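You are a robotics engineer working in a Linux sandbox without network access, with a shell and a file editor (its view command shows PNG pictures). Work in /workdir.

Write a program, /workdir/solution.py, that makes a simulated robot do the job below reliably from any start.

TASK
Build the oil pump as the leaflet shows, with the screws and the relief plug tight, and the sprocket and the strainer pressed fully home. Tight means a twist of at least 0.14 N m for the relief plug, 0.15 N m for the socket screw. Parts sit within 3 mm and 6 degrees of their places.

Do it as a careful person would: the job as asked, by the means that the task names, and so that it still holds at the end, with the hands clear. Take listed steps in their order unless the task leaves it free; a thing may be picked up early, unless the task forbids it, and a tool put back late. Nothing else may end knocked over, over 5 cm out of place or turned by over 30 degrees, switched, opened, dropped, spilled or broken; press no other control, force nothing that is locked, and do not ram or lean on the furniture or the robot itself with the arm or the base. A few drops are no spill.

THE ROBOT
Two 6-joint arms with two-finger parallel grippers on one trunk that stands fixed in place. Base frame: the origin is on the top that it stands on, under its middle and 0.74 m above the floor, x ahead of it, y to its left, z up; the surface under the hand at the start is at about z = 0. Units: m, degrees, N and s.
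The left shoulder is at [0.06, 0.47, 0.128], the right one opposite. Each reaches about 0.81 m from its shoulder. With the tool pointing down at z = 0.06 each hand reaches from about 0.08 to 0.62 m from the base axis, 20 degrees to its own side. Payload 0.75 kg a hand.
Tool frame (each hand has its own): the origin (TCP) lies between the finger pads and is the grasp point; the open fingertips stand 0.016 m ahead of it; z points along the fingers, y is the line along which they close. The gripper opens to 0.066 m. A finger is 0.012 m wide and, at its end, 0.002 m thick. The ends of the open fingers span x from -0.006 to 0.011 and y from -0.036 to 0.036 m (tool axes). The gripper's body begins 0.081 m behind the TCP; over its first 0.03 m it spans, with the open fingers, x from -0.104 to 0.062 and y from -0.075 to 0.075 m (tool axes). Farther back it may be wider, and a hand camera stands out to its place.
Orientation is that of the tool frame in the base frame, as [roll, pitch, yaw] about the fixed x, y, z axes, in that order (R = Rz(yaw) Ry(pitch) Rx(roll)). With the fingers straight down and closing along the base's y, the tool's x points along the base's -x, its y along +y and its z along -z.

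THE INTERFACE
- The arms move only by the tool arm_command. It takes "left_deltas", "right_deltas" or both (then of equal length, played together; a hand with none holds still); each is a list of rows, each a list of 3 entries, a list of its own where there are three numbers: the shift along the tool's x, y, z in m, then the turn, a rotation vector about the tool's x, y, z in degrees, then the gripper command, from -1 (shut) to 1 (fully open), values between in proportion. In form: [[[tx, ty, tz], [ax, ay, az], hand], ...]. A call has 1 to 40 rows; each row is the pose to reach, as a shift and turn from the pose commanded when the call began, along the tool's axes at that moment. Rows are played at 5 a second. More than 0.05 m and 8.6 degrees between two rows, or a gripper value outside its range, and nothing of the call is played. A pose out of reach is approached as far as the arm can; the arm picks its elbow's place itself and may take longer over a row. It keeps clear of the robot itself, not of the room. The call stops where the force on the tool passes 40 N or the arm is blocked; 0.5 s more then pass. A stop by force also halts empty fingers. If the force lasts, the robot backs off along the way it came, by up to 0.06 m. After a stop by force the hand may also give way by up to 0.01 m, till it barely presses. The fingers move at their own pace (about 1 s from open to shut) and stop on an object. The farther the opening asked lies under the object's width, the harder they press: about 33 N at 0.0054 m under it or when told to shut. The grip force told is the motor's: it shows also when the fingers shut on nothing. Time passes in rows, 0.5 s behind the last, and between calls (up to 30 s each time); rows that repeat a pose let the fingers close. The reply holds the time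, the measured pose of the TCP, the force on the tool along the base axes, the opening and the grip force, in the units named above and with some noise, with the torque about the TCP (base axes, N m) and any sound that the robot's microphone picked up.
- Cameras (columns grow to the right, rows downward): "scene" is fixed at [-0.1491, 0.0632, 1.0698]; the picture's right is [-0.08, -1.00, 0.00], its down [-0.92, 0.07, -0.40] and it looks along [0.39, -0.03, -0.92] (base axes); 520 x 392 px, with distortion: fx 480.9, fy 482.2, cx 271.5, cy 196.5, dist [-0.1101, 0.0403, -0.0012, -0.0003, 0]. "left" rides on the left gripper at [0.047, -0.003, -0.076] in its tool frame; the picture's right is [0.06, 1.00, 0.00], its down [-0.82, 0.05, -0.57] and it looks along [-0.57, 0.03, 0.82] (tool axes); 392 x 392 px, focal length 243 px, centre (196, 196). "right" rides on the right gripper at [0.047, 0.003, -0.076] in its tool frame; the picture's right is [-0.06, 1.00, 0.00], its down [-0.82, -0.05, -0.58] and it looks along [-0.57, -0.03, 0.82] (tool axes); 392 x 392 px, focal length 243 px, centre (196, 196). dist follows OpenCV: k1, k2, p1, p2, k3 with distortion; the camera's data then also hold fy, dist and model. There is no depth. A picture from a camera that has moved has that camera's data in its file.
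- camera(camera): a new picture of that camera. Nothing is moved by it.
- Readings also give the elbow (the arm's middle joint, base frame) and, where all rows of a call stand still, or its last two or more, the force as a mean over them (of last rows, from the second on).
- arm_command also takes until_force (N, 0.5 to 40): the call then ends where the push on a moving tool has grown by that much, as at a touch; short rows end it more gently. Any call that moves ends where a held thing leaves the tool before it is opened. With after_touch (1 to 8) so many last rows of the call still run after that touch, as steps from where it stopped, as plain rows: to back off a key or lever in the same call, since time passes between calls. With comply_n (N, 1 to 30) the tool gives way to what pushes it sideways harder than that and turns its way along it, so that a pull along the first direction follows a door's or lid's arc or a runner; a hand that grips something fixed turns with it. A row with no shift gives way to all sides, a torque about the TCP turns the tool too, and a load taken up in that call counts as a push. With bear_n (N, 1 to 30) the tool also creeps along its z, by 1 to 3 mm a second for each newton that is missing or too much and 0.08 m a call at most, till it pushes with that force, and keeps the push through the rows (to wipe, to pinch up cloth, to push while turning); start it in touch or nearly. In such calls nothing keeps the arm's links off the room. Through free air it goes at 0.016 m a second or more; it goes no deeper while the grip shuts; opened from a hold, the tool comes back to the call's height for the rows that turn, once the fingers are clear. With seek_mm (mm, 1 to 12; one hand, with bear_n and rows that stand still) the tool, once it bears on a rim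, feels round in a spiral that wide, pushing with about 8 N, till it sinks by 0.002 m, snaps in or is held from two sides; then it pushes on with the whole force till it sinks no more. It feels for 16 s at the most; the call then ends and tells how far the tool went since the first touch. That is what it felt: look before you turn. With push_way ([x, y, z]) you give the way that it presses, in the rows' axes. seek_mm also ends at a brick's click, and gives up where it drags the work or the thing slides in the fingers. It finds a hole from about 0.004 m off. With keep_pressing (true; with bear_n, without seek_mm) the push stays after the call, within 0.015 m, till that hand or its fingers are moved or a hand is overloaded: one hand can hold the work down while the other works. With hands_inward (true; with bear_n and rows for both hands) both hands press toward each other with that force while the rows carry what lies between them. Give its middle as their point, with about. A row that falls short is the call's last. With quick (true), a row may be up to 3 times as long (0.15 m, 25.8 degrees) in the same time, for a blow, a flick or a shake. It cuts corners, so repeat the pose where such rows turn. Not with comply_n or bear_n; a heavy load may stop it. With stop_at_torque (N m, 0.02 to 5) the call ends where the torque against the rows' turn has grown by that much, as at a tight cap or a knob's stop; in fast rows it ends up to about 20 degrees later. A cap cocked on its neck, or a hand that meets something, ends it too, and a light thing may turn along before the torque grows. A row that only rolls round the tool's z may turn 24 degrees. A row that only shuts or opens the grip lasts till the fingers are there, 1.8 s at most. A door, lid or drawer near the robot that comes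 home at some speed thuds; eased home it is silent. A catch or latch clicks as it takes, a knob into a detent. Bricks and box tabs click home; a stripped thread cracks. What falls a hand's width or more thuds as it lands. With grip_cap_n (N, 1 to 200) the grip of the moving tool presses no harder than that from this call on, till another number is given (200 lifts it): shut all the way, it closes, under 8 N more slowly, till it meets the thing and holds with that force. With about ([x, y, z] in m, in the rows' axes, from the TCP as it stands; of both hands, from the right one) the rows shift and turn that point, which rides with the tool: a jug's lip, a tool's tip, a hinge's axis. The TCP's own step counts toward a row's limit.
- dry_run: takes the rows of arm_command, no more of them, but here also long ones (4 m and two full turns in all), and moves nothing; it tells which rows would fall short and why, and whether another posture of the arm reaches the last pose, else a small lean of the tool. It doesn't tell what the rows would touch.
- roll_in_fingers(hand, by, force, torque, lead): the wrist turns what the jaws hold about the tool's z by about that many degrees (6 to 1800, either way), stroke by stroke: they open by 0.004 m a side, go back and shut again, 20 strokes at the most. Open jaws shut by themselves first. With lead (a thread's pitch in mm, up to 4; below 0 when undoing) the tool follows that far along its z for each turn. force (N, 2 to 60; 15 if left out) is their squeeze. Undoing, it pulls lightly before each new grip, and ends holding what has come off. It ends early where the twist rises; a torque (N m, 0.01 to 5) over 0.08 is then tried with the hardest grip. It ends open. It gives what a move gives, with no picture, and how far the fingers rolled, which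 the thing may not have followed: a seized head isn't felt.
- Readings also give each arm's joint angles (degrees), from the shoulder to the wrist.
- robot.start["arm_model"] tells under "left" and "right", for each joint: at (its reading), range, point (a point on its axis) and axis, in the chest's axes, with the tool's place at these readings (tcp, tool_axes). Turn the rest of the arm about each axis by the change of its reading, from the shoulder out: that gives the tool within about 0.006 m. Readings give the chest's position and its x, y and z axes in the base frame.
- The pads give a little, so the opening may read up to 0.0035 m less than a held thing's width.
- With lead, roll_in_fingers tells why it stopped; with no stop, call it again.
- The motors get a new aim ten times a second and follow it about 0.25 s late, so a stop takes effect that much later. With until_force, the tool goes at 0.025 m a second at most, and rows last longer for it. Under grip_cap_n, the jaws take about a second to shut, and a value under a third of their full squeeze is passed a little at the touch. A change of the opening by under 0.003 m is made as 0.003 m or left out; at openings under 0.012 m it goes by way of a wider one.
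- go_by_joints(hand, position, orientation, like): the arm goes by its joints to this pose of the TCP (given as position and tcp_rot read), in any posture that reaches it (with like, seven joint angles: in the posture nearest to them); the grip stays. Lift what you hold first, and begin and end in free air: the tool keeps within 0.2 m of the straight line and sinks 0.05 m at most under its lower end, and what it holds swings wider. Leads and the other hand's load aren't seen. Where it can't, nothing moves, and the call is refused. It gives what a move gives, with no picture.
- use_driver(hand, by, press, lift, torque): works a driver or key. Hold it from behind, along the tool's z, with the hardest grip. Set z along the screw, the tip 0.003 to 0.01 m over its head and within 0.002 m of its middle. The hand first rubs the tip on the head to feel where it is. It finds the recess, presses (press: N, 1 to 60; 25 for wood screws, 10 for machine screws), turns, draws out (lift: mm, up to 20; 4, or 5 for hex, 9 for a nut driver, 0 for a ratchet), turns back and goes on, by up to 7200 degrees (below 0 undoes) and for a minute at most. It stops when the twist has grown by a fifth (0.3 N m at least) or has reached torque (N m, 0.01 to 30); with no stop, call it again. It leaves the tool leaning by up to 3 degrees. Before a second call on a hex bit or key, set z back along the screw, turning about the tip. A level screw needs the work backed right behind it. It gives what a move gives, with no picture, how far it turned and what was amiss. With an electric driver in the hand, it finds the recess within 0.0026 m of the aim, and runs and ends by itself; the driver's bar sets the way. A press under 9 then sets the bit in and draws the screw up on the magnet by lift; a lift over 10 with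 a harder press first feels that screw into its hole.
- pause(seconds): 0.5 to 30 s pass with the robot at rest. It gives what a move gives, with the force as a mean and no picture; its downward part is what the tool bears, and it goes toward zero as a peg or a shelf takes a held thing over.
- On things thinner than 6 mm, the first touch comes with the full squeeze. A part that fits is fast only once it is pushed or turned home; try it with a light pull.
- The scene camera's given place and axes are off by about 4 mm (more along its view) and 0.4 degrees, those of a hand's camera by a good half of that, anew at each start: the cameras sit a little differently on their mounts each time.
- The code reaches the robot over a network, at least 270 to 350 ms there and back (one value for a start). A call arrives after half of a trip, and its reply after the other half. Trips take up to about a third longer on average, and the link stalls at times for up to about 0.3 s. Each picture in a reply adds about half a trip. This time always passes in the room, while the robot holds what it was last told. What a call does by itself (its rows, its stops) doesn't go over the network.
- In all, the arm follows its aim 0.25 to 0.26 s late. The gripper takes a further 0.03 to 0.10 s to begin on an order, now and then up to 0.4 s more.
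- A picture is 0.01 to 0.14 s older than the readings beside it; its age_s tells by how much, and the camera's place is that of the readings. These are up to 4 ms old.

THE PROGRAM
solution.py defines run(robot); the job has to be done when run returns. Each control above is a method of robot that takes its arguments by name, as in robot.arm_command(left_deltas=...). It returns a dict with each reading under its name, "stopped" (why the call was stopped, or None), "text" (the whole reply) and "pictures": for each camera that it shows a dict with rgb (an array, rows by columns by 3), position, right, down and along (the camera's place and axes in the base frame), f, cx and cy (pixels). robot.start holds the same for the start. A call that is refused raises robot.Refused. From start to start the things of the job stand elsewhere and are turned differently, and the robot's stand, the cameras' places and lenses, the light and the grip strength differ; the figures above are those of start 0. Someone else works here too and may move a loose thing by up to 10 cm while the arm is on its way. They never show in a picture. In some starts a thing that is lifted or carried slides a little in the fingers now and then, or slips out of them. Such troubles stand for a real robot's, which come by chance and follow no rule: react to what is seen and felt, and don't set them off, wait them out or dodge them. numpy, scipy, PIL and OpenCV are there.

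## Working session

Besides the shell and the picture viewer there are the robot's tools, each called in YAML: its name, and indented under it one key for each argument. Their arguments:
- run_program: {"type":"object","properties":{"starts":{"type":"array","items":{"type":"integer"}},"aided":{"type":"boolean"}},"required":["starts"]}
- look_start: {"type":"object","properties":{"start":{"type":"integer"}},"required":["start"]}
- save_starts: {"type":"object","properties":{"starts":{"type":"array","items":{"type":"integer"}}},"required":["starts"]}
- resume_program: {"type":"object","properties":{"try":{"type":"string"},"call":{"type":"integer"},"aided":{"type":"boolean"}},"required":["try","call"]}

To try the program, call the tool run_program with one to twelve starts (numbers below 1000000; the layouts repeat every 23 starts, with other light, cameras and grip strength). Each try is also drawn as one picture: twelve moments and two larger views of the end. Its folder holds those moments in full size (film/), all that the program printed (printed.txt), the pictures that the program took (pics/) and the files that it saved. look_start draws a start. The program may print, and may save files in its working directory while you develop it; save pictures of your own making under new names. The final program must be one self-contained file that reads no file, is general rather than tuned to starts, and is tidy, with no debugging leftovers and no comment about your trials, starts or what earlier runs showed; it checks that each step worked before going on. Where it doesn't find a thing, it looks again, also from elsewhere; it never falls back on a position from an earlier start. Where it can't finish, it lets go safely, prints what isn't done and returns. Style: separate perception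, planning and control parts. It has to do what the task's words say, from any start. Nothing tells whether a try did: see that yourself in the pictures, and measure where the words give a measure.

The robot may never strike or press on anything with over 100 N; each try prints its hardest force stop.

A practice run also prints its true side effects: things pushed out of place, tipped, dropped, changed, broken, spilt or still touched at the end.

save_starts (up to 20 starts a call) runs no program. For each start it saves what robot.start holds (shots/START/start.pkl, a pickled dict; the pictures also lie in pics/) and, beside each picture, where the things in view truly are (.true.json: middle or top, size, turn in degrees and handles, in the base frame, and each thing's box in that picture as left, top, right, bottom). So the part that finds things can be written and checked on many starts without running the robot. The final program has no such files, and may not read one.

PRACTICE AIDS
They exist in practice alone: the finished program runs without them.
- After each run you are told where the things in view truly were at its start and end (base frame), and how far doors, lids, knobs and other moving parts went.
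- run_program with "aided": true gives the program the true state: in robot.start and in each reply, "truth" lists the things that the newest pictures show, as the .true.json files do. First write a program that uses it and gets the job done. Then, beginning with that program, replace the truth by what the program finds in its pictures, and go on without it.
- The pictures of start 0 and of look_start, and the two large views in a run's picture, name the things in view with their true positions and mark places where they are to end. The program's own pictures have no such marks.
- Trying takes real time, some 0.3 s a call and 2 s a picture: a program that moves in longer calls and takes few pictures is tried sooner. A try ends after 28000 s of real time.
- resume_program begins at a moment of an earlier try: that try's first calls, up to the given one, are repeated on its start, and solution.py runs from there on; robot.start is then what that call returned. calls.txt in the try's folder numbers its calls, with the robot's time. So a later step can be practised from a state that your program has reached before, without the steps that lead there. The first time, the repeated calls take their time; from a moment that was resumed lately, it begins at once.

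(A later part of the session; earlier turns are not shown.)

run_program:
  starts: [116,117,122,123,124,125,127,128,129,130,131,132]
  aided: true

```text
start 116: the program ran to its end; ended at 2398 s after 1094 calls; force stops 0; side effects: none; picture: runs/064_start116/film.png
truly, at the start (base frame, m): idler pin middle [0.3, 0.295, 0.023], turned -90.0 degrees; drive gear middle [0.3, 0.349, 0.05], turned -90.0 degrees; idler gear middle [0.238, 0.421, 0.012], turned -77.0 degrees; relief piston middle [0.275, -0.104, 0.015], turned -90.0 degrees; relief spring middle [0.275, -0.14, 0.015], turned -90.0 degrees; pump cover middle [0.349, 0.493, 0.014], turned -82.0 degrees; shaft seal middle [0.087, -0.115, 0.005], turned -97.0 degrees; dowel middle [0.247, 0.29, 0.016], turned -90.0 degrees; dowel middle [0.207, 0.29, 0.016], turned -90.0 degrees; relief plug middle [0.225, -0.178, 0.019], turned -90.0 degrees; oil strainer middle [0.21, 0.35, 0.044], turned -90.0 degrees; socket screw middle [0.207, -0.14, 0.018], turned -90.0 degrees; socket screw middle [0.207, -0.104, 0.018], turned -90.0 degrees; socket screw middle [0.241, -0.14, 0.018], turned -90.0 degrees; socket screw middle [0.241, -0.104, 0.018], turned -90.0 degrees; hex key middle [0.307, -0.178, 0.07], turned -90.0 degrees
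truly, at the end (base frame, m): drive gear middle [0.255, 0.111, 0.06], turned -118.0 degrees; pump cover middle [0.255, 0.095, 0.066], turned -90.0 degrees; relief plug middle [0.255, 0.017, 0.068], turned -103.0 degrees; chain sprocket middle [0.255, 0.111, 0.098], turned -90.0 degrees; oil strainer middle [0.255, 0.173, 0.078], turned -105.0 degrees; socket screw middle [0.226, 0.14, 0.056], turned -8.0 degrees; socket screw middle [0.284, 0.05, 0.056], turned -49.0 degrees; socket screw middle [0.226, 0.05, 0.056], turned -130.0 degrees; hex key middle [0.307, -0.178, 0.07], turned -90.0 degrees; leaflet middle [0.491, 0.159, 0.133], turned -75.0 degrees
The relief plug is tightened with 0.26 N m.
The screw 1 is tightened with 0.29 N m.
The screw 2 is tightened with 0.25 N m.
The screw 3 is tightened with 0.27 N m.
The screw 4 is tightened with 0.27 N m.
The oil pump is built.

start 117: the program ran to its end; ended at 2483 s after 1213 calls; force stops 0; side effects: none; picture: runs/064_start117/film.png
truly, at the start (base frame, m): idler pin middle [0.3, 0.295, 0.023], turned -90.0 degrees; idler gear middle [0.097, 0.317, 0.012], turned -60.0 degrees; relief piston middle [0.275, -0.104, 0.015], turned -90.0 degrees; relief spring middle [0.275, -0.14, 0.015], turned -90.0 degrees; pump cover middle [0.366, 0.489, 0.014], turned -73.0 degrees; shaft seal middle [0.067, -0.157, 0.005], turned -54.0 degrees; relief plug middle [0.225, -0.178, 0.019], turned -90.0 degrees; chain sprocket middle [0.252, -0.278, 0.009], turned -72.0 degrees; oil strainer middle [0.21, 0.35, 0.044], turned -90.0 degrees; socket screw middle [0.207, -0.14, 0.018], turned -90.0 degrees; socket screw middle [0.207, -0.104, 0.018], turned -90.0 degrees; socket screw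 middle [0.241, -0.14, 0.018], turned -90.0 degrees; socket screw middle [0.241, -0.104, 0.018], turned -90.0 degrees; hex key middle [0.307, -0.178, 0.07], turned -90.0 degrees; leaflet middle [0.499, 0.108, 0.133], turned -83.0 degrees
truly, at the end (base frame, m): drive gear middle [0.255, 0.11, 0.06], turned -119.0 degrees; pump cover middle [0.255, 0.095, 0.066], turned -90.0 degrees; relief plug middle [0.255, 0.017, 0.068], turned 107.0 degrees; chain sprocket middle [0.255, 0.111, 0.098], turned -95.0 degrees; oil strainer middle [0.255, 0.173, 0.078], turned -106.0 degrees; socket screw middle [0.226, 0.14, 0.056], turned -143.0 degrees; socket screw middle [0.284, 0.14, 0.056], turned 61.0 degrees; socket screw middle [0.284, 0.05, 0.056], turned 5.0 degrees; socket screw middle [0.226, 0.05, 0.056], turned 172.0 degrees; hex key middle [0.307, -0.178, 0.07], turned -91.0 degrees; leaflet middle [0.499, 0.108, 0.133], turned -83.0 degrees
The relief plug is tightened with 0.30 N m.
The screw 1 is tightened with 0.28 N m.
The screw 2 is tightened with 0.26 N m.
The screw 3 is tightened with 0.30 N m.
The screw 4 is tightened with 0.26 N m.
The oil pump is built.

start 122: the program ran to its end; ended at 2481 s after 1229 calls; force stops 2, the hardest at 40 N; side effects: none; picture: runs/064_start122/film.png
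truly, at the start (base frame, m): idler gear middle [0.08, 0.327, 0.012], turned -55.0 degrees; relief piston middle [0.275, -0.104, 0.015], turned -90.0 degrees; relief spring middle [0.275, -0.14, 0.015], turned -90.0 degrees; pump cover middle [0.302, 0.455, 0.014], turned -98.0 degrees; shaft seal middle [0.097, -0.188, 0.005], turned -55.0 degrees; relief plug middle [0.225, -0.178, 0.019], turned -90.0 degrees; chain sprocket middle [0.167, -0.314, 0.009], turned -101.0 degrees; socket screw middle [0.207, -0.14, 0.018], turned -90.0 degrees; socket screw middle [0.207, -0.104, 0.018], turned -90.0 degrees; socket screw middle [0.241, -0.14, 0.018], turned -90.0 degrees; socket screw middle [0.241, -0.104, 0.018], turned -90.0 degrees; hex key middle [0.307, -0.178, 0.07], turned -90.0 degrees; leaflet middle [0.527, 0.108, 0.133], turned -82.0 degrees
truly, at the end (base frame, m): pump cover middle [0.255, 0.095, 0.066], turned -90.0 degrees; dowel middle [0.224, 0.111, 0.053], turned 0.0 degrees; relief plug middle [0.255, 0.017, 0.068], turned 119.0 degrees; chain sprocket middle [0.255, 0.111, 0.098], turned 110.0 degrees; oil strainer middle [0.255, 0.173, 0.078], turned 110.0 degrees; socket screw middle [0.226, 0.14, 0.056], turned -39.0 degrees; socket screw middle [0.284, 0.05, 0.056], turned -44.0 degrees; hex key middle [0.307, -0.178, 0.07], turned -90.0 degrees; leaflet middle [0.527, 0.108, 0.133], turned -82.0 degrees
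The relief plug is tightened with 0.33 N m.
The screw 1 is tightened with 0.26 N m.
The screw 2 is tightened with 0.26 N m.
The screw 3 is tightened with 0.26 N m.
The screw 4 is tightened with 0.29 N m.
The oil pump is built.

start 123: the program ran to its end; ended at 2296 s after 1121 calls; force stops 0; side effects: none; picture: runs/064_start123/film.png
truly, at the start (base frame, m): idler pin middle [0.25, 0.245, 0.023], turned -90.0 degrees; drive gear middle [0.25, 0.299, 0.05], turned -90.0 degrees; idler gear middle [0.013, 0.303, 0.012], turned -94.0 degrees; pump cover middle [0.257, 0.43, 0.014], turned -87.0 degrees; shaft seal middle [0.016, -0.243, 0.005], turned -68.0 degrees; relief plug middle [0.175, -0.228, 0.019], turned -90.0 degrees; chain sprocket middle [0.069, -0.326, 0.009], turned -73.0 degrees; oil strainer middle [0.16, 0.3, 0.044], turned -90.0 degrees; hex key middle [0.257, -0.228, 0.07], turned -90.0 degrees; leaflet middle [0.416, 0.068, 0.133], turned -83.0 degrees
truly, at the end (base frame, m): drive gear middle [0.205, 0.06, 0.06], turned -120.0 degrees; pump cover middle [0.205, 0.045, 0.066], turned -90.0 degrees; relief plug middle [0.205, -0.033, 0.068], turned -180.0 degrees; chain sprocket middle [0.205, 0.061, 0.098], turned -150.0 degrees; oil strainer middle [0.205, 0.123, 0.078], turned -105.0 degrees; socket screw middle [0.176, 0.09, 0.056], turned -73.0 degrees; socket screw middle [0.234, 0.0, 0.056], turned -24.0 degrees; hex key middle [0.257, -0.228, 0.07], turned -90.0 degrees; leaflet middle [0.416, 0.068, 0.133], turned -83.0 degrees
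The relief plug is tightened with 0.25 N m.
The screw 1 is tightened with 0.26 N m.
The screw 2 is tightened with 0.27 N m.
The screw 3 is tightened with 0.26 N m.
The screw 4 is tightened with 0.26 N m.
The oil pump is built.

start 124: the program ran to its end; ended at 2536 s after 1105 calls; force stops 0; side effects: none; picture: runs/064_start124/film.png
truly, at the start (base frame, m): idler pin middle [0.3, 0.295, 0.023], turned -90.0 degrees; drive gear middle [0.3, 0.349, 0.05], turned -90.0 degrees; idler gear middle [0.195, 0.49, 0.012], turned -65.0 degrees; relief piston middle [0.275, -0.104, 0.015], turned -90.0 degrees; relief spring middle [0.275, -0.14, 0.015], turned -90.0 degrees; pump cover middle [0.373, 0.47, 0.014], turned -86.0 degrees; shaft seal middle [0.229, -0.233, 0.005], turned -94.0 degrees; relief plug middle [0.225, -0.178, 0.019], turned -90.0 degrees; chain sprocket middle [0.292, -0.307, 0.009], turned -117.0 degrees; oil strainer middle [0.21, 0.35, 0.044], turned -90.0 degrees; socket screw middle [0.207, -0.14, 0.018], turned -90.0 degrees; socket screw middle [0.207, -0.104, 0.018], turned -90.0 degrees; socket screw middle [0.241, -0.14, 0.018], turned -90.0 degrees; socket screw middle [0.241, -0.104, 0.018], turned -90.0 degrees; hex key middle [0.307, -0.178, 0.07], turned -90.0 degrees; leaflet middle [0.469, 0.099, 0.133], turned -83.0 degrees
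truly, at the end (base frame, m): pump cover middle [0.255, 0.094, 0.066], turned -90.0 degrees; relief plug middle [0.255, 0.017, 0.068], turned -150.0 degrees; chain sprocket middle [0.255, 0.111, 0.098], turned -175.0 degrees; oil strainer middle [0.384, 0.496, 0.04], turned 59.0 degrees; socket screw middle [0.226, 0.14, 0.056], turned -18.0 degrees; socket screw middle [0.284, 0.05, 0.056], turned 27.0 degrees; socket screw middle [0.226, 0.05, 0.056], turned -158.0 degrees; hex key middle [0.307, -0.178, 0.07], turned -90.0 degrees; leaflet middle [0.469, 0.099, 0.133], turned -83.0 degrees
The relief plug is tightened with 0.43 N m.
The screw 1 is tightened with 0.27 N m.
The screw 2 is tightened with 0.26 N m.
The screw 3 is tightened with 0.26 N m.
The screw 4 is tightened with 0.29 N m.
Not done: fit the strainer

start 125: the program ran to its end; ended at 2176 s after 1044 calls; force stops 0; side effects: none; picture: runs/064_start125/film.png
truly, at the start (base frame, m): idler pin middle [0.3, 0.295, 0.023], turned -90.0 degrees; drive gear middle [0.3, 0.35, 0.05], turned -90.0 degrees; idler gear middle [0.25, 0.49, 0.012], turned -119.0 degrees; relief piston middle [0.275, -0.104, 0.015], turned -90.0 degrees; relief spring middle [0.275, -0.14, 0.015], turned -90.0 degrees; pump cover middle [0.359, 0.479, 0.014], turned -105.0 degrees; shaft seal middle [0.049, -0.214, 0.005], turned -100.0 degrees; relief plug middle [0.225, -0.178, 0.019], turned -90.0 degrees; chain sprocket middle [0.368, -0.254, 0.009], turned -99.0 degrees; oil strainer middle [0.21, 0.35, 0.044], turned -90.0 degrees; socket screw middle [0.207, -0.14, 0.018], turned -90.0 degrees; socket screw middle [0.207, -0.104, 0.018], turned -90.0 degrees; socket screw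 middle [0.241, -0.14, 0.018], turned -90.0 degrees; socket screw middle [0.241, -0.104, 0.018], turned -90.0 degrees; hex key middle [0.307, -0.178, 0.07], turned -90.0 degrees; leaflet middle [0.526, 0.022, 0.133], turned -91.0 degrees
truly, at the end (base frame, m): drive gear middle [0.255, 0.111, 0.06], turned -121.0 degrees; pump cover middle [0.255, 0.095, 0.066], turned -90.0 degrees; relief plug middle [0.255, 0.017, 0.068], turned -118.0 degrees; chain sprocket middle [0.255, 0.111, 0.098], turned -115.0 degrees; oil strainer middle [0.255, 0.173, 0.078], turned -105.0 degrees; socket screw middle [0.226, 0.14, 0.056], turned -36.0 degrees; socket screw middle [0.284, 0.05, 0.056], turned 43.0 degrees; socket screw middle [0.226, 0.05, 0.056], turned -175.0 degrees; hex key middle [0.307, -0.178, 0.07], turned -90.0 degrees
The relief plug is tightened with 0.26 N m.
The screw 1 is tightened with 0.26 N m.
The screw 2 is tightened with 0.25 N m.
The screw 3 is tightened with 0.26 N m.
The screw 4 is tightened with 0.26 N m.
The oil pump is built.

start 127: the program ran to its end; ended at 446 s after 190 calls; force stops 0; side effects: none; picture: runs/064_start127/film.png
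truly, at the start (base frame, m): idler pin middle [0.3, 0.295, 0.023], turned -90.0 degrees; drive gear middle [0.3, 0.349, 0.05], turned -90.0 degrees; idler gear middle [0.3, 0.475, 0.012], turned -99.0 degrees; relief piston middle [0.275, -0.104, 0.015], turned -90.0 degrees; relief spring middle [0.275, -0.14, 0.015], turned -90.0 degrees; pump cover middle [0.404, 0.431, 0.014], turned -122.0 degrees; shaft seal middle [0.111, -0.249, 0.005], turned -117.0 degrees; relief plug middle [0.225, -0.178, 0.019], turned -90.0 degrees; chain sprocket middle [0.249, -0.29, 0.009], turned -113.0 degrees; oil strainer middle [0.21, 0.35, 0.044], turned -90.0 degrees; socket screw middle [0.207, -0.14, 0.018], turned -90.0 degrees; socket screw middle [0.207, -0.104, 0.018], turned -90.0 degrees; socket screw middle [0.241, -0.14, 0.018], turned -90.0 degrees; socket screw middle [0.241, -0.104, 0.018], turned -90.0 degrees; hex key middle [0.307, -0.178, 0.07], turned -90.0 degrees; leaflet middle [0.528, 0.099, 0.133], turned -104.0 degrees
truly, at the end (base frame, m): idler pin middle [0.255, 0.079, 0.033], turned -91.0 degrees; drive gear middle [0.255, 0.111, 0.06], turned -119.0 degrees; idler gear middle [0.061, 0.105, 0.019], turned 179.0 degrees; relief piston middle [0.275, -0.104, 0.015], turned -90.0 degrees; relief spring middle [0.275, -0.14, 0.015], turned -90.0 degrees; pump cover middle [0.404, 0.431, 0.014], turned -122.0 degrees; shaft seal middle [0.111, -0.249, 0.005], turned -117.0 degrees; relief plug middle [0.225, -0.178, 0.019], turned -90.0 degrees; chain sprocket middle [0.249, -0.29, 0.009], turned -113.0 degrees; socket screw middle [0.207, -0.14, 0.018], turned -90.0 degrees; socket screw middle [0.207, -0.104, 0.018], turned -90.0 degrees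; socket screw middle [0.241, -0.14, 0.018], turned -90.0 degrees; socket screw middle [0.241, -0.104, 0.018], turned -90.0 degrees; hex key middle [0.307, -0.178, 0.07], turned -90.0 degrees; leaflet middle [0.528, 0.099, 0.133], turned -104.0 degrees
Not done: fit the idler gear; fit the dowel 1; fit the dowel 2; fit the relief piston; fit the relief spring; fit the relief plug; tighten the relief plug; fit the cover; fit the screw 1; fit the screw 2; fit the screw 3; fit the screw 4; tighten the screw 1; tighten the screw 2; tighten the screw 3; tighten the screw 4; fit the shaft seal; fit the sprocket; fit the strainer

start 128: the program ran to its end; ended at 2590 s after 1281 calls; force stops 0; side effects: none; picture: runs/064_start128/film.png
truly, at the start (base frame, m): idler pin middle [0.3, 0.295, 0.023], turned -90.0 degrees; idler gear middle [0.062, 0.328, 0.012], turned -116.0 degrees; relief piston middle [0.275, -0.104, 0.015], turned -90.0 degrees; relief spring middle [0.275, -0.14, 0.015], turned -90.0 degrees; shaft seal middle [0.117, -0.217, 0.005], turned -101.0 degrees; relief plug middle [0.225, -0.178, 0.019], turned -90.0 degrees; chain sprocket middle [0.372, -0.307, 0.009], turned -85.0 degrees; oil strainer middle [0.21, 0.35, 0.044], turned -90.0 degrees; socket screw middle [0.207, -0.14, 0.018], turned -90.0 degrees; socket screw middle [0.207, -0.104, 0.018], turned -90.0 degrees; socket screw middle [0.241, -0.14, 0.018], turned -90.0 degrees; socket screw middle [0.241, -0.104, 0.018], turned -90.0 degrees; hex key middle [0.307, -0.178, 0.07], turned -90.0 degrees; leaflet middle [0.534, 0.052, 0.133], turned -81.0 degrees
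truly, at the end (base frame, m): pump cover middle [0.255, 0.094, 0.066], turned -90.0 degrees; dowel middle [0.224, 0.111, 0.053], turned -1.0 degrees; relief plug middle [0.255, 0.017, 0.068], turned 105.0 degrees; chain sprocket middle [0.255, 0.111, 0.098], turned 100.0 degrees; oil strainer middle [0.255, 0.173, 0.078], turned -105.0 degrees; socket screw middle [0.226, 0.14, 0.056], turned 6.0 degrees; socket screw middle [0.284, 0.14, 0.056], turned 13.0 degrees; socket screw middle [0.284, 0.05, 0.056], turned 39.0 degrees; socket screw middle [0.226, 0.05, 0.056], turned -132.0 degrees; hex key middle [0.307, -0.178, 0.07], turned -90.0 degrees
The relief plug is tightened with 0.30 N m.
The screw 1 is tightened with 0.28 N m.
The screw 2 is tightened with 0.30 N m.
The screw 3 is tightened with 0.30 N m.
The screw 4 is tightened with 0.27 N m.
The oil pump is built.

start 129: the program ran to its end; ended at 2186 s after 1098 calls; force stops 0; side effects: none; picture: runs/064_start129/film.png
truly, at the start (base frame, m): idler pin middle [0.3, 0.295, 0.023], turned -90.0 degrees; drive gear middle [0.3, 0.349, 0.05], turned -90.0 degrees; idler gear middle [0.204, 0.437, 0.012], turned -129.0 degrees; relief piston middle [0.275, -0.104, 0.015], turned -90.0 degrees; relief spring middle [0.275, -0.14, 0.015], turned -90.0 degrees; shaft seal middle [0.224, -0.269, 0.005], turned -125.0 degrees; relief plug middle [0.225, -0.178, 0.019], turned -90.0 degrees; chain sprocket middle [0.32, -0.284, 0.009], turned -73.0 degrees; oil strainer middle [0.21, 0.35, 0.044], turned -90.0 degrees; socket screw middle [0.207, -0.14, 0.018], turned -90.0 degrees; socket screw middle [0.207, -0.104, 0.018], turned -90.0 degrees; socket screw middle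 [0.241, -0.14, 0.018], turned -90.0 degrees; socket screw middle [0.241, -0.104, 0.018], turned -90.0 degrees; hex key middle [0.307, -0.178, 0.07], turned -90.0 degrees; leaflet middle [0.522, 0.026, 0.133], turned -86.0 degrees
truly, at the end (base frame, m): drive gear middle [0.255, 0.11, 0.06], turned -121.0 degrees; pump cover middle [0.255, 0.095, 0.066], turned -90.0 degrees; relief plug middle [0.255, 0.017, 0.068], turned -162.0 degrees; chain sprocket middle [0.255, 0.111, 0.098], turned 145.0 degrees; oil strainer middle [0.255, 0.173, 0.078], turned -105.0 degrees; socket screw middle [0.226, 0.14, 0.056], turned -15.0 degrees; socket screw middle [0.284, 0.14, 0.056], turned 54.0 degrees; socket screw middle [0.284, 0.05, 0.056], turned 40.0 degrees; socket screw middle [0.226, 0.05, 0.056], turned 85.0 degrees; hex key middle [0.307, -0.178, 0.07], turned -90.0 degrees
The relief plug is tightened with 0.29 N m.
The screw 1 is tightened with 0.27 N m.
The screw 2 is tightened with 0.28 N m.
The screw 3 is tightened with 0.28 N m.
The screw 4 is tightened with 0.27 N m.
The oil pump is built.

start 130: the program ran to its end; ended at 1808 s after 913 calls; force stops 0; side effects: none; picture: runs/064_start130/film.png
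truly, at the start (base frame, m): idler pin middle [0.25, 0.245, 0.023], turned -90.0 degrees; drive gear middle [0.25, 0.299, 0.05], turned -90.0 degrees; idler gear middle [0.051, 0.302, 0.012], turned -69.0 degrees; relief piston middle [0.225, -0.154, 0.015], turned -90.0 degrees; relief spring middle [0.225, -0.19, 0.015], turned -90.0 degrees; pump cover middle [0.283, 0.41, 0.014], turned -88.0 degrees; shaft seal middle [0.106, -0.321, 0.005], turned -76.0 degrees; relief plug middle [0.175, -0.228, 0.019], turned -90.0 degrees; chain sprocket middle [0.21, -0.361, 0.009], turned -95.0 degrees; oil strainer middle [0.16, 0.3, 0.044], turned -90.0 degrees; socket screw middle [0.157, -0.19, 0.018], turned -90.0 degrees; socket screw middle [0.191, -0.19, 0.018], turned -90.0 degrees; socket screw middle [0.191, -0.154, 0.018], turned -90.0 degrees; hex key middle [0.257, -0.228, 0.07], turned -90.0 degrees; leaflet middle [0.405, 0.043, 0.133], turned -92.0 degrees
truly, at the end (base frame, m): idler pin middle [0.205, 0.029, 0.033], turned -107.0 degrees; drive gear middle [0.205, 0.061, 0.06], turned -120.0 degrees; idler gear middle [0.205, 0.029, 0.04], turned -102.0 degrees; pump cover middle [0.283, 0.41, 0.014], turned -88.0 degrees; shaft seal middle [0.106, -0.321, 0.005], turned -76.0 degrees; dowel middle [0.236, 0.029, 0.053], turned -92.0 degrees; dowel middle [0.174, 0.061, 0.053], turned 11.0 degrees; relief plug middle [0.202, -0.033, 0.074], turned 79.0 degrees; chain sprocket middle [0.21, -0.361, 0.009], turned -95.0 degrees; oil strainer middle [0.16, 0.3, 0.044], turned -90.0 degrees; socket screw middle [0.157, -0.19, 0.018], turned -90.0 degrees; socket screw middle [0.191, -0.19, 0.018], turned -90.0 degrees; socket screw middle [0.191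, -0.154, 0.018], turned -90.0 degrees; hex key middle [0.257, -0.228, 0.07], turned -90.0 degrees; leaflet middle [0.405, 0.043, 0.133], turned -92.0 degrees
Not done: tighten the relief plug; fit the cover; fit the screw 1; fit the screw 2; fit the screw 3; fit the screw 4; tighten the screw 1; tighten the screw 2; tighten the screw 3; tighten the screw 4; fit the shaft seal; fit the sprocket; fit the strainer

start 131: the program ran to its end; ended at 1185 s after 588 calls; force stops 0; side effects: none; picture: runs/064_start131/film.png
truly, at the start (base frame, m): idler pin middle [0.3, 0.295, 0.023], turned -90.0 degrees; drive gear middle [0.3, 0.349, 0.05], turned -90.0 degrees; idler gear middle [0.186, 0.454, 0.012], turned -90.0 degrees; relief piston middle [0.275, -0.104, 0.015], turned -90.0 degrees; relief spring middle [0.275, -0.14, 0.015], turned -90.0 degrees; pump cover middle [0.319, 0.474, 0.014], turned -64.0 degrees; shaft seal middle [0.145, -0.242, 0.005], turned -64.0 degrees; relief plug middle [0.225, -0.178, 0.019], turned -90.0 degrees; chain sprocket middle [0.251, -0.312, 0.009], turned -91.0 degrees; oil strainer middle [0.21, 0.35, 0.044], turned -90.0 degrees; socket screw middle [0.207, -0.14, 0.018], turned -90.0 degrees; socket screw middle [0.207, -0.104, 0.018], turned -90.0 degrees; socket screw middle [0.241, -0.14, 0.018], turned -90.0 degrees; socket screw middle [0.241, -0.104, 0.018], turned -90.0 degrees; hex key middle [0.307, -0.178, 0.07], turned -90.0 degrees; leaflet middle [0.499, 0.071, 0.133], turned -79.0 degrees
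truly, at the end (base frame, m): drive gear middle [0.255, 0.111, 0.06], turned -120.0 degrees; pump cover middle [0.255, 0.095, 0.066], turned -90.0 degrees; shaft seal middle [0.145, -0.242, 0.005], turned -64.0 degrees; relief plug middle [0.255, 0.017, 0.068], turned -105.0 degrees; chain sprocket middle [0.251, -0.312, 0.009], turned -91.0 degrees; oil strainer middle [0.21, 0.35, 0.044], turned -90.0 degrees; socket screw middle [0.265, -0.028, 0.009], turned -170.0 degrees; socket screw middle [0.284, 0.14, 0.064], turned 167.0 degrees; socket screw middle [0.241, -0.14, 0.018], turned -90.0 degrees; socket screw middle [0.226, 0.05, 0.064], turned -122.0 degrees; hex key middle [0.307, -0.178, 0.07], turned -90.0 degrees; leaflet middle [0.499, 0.071, 0.133], turned -79.0 degrees
The relief plug is tightened with 0.40 N m.
Not done: fit the screw 3; fit the screw 4; tighten the screw 1; tighten the screw 2; tighten the screw 3; tighten the screw 4; fit the shaft seal; fit the sprocket; fit the strainer

start 132: the program ran to its end; ended at 2649 s after 1218 calls; force stops 0; side effects: none; picture: runs/064_start132/film.png
truly, at the start (base frame, m): idler pin middle [0.3, 0.295, 0.023], turned -90.0 degrees; drive gear middle [0.3, 0.349, 0.05], turned -90.0 degrees; idler gear middle [0.067, 0.317, 0.012], turned -70.0 degrees; relief piston middle [0.275, -0.104, 0.015], turned -90.0 degrees; relief spring middle [0.275, -0.14, 0.015], turned -90.0 degrees; pump cover middle [0.283, 0.504, 0.014], turned -89.0 degrees; shaft seal middle [0.1, -0.186, 0.005], turned -114.0 degrees; relief plug middle [0.225, -0.178, 0.019], turned -90.0 degrees; chain sprocket middle [0.377, -0.267, 0.009], turned -97.0 degrees; oil strainer middle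 [0.21, 0.35, 0.044], turned -90.0 degrees; socket screw middle [0.207, -0.14, 0.018], turned -90.0 degrees; socket screw middle [0.207, -0.104, 0.018], turned -90.0 degrees; socket screw middle [0.241, -0.14, 0.018], turned -90.0 degrees; socket screw middle [0.241, -0.104, 0.018], turned -90.0 degrees; hex key middle [0.307, -0.178, 0.07], turned -90.0 degrees; leaflet middle [0.503, 0.145, 0.133], turned -73.0 degrees
truly, at the end (base frame, m): drive gear middle [0.255, 0.11, 0.06], turned -119.0 degrees; pump cover middle [0.255, 0.095, 0.066], turned -90.0 degrees; relief plug middle [0.255, 0.017, 0.068], turned -90.0 degrees; chain sprocket middle [0.255, 0.111, 0.098], turned 155.0 degrees; oil strainer middle [0.255, 0.173, 0.078], turned -105.0 degrees; socket screw middle [0.226, 0.14, 0.056], turned -5.0 degrees; socket screw middle [0.284, 0.14, 0.056], turned -20.0 degrees; socket screw middle [0.284, 0.05, 0.056], turned -113.0 degrees; socket screw middle [0.226, 0.05, 0.056], turned -147.0 degrees; hex key middle [0.307, -0.178, 0.07], turned -90.0 degrees; leaflet middle [0.503, 0.145, 0.133], turned -73.0 degrees
The relief plug is tightened with 0.41 N m.
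The screw 1 is tightened with 0.28 N m.
The screw 2 is tightened with 0.24 N m.
The screw 3 is tightened with 0.25 N m.
The screw 4 is tightened with 0.27 N m.
The oil pump is built.
```

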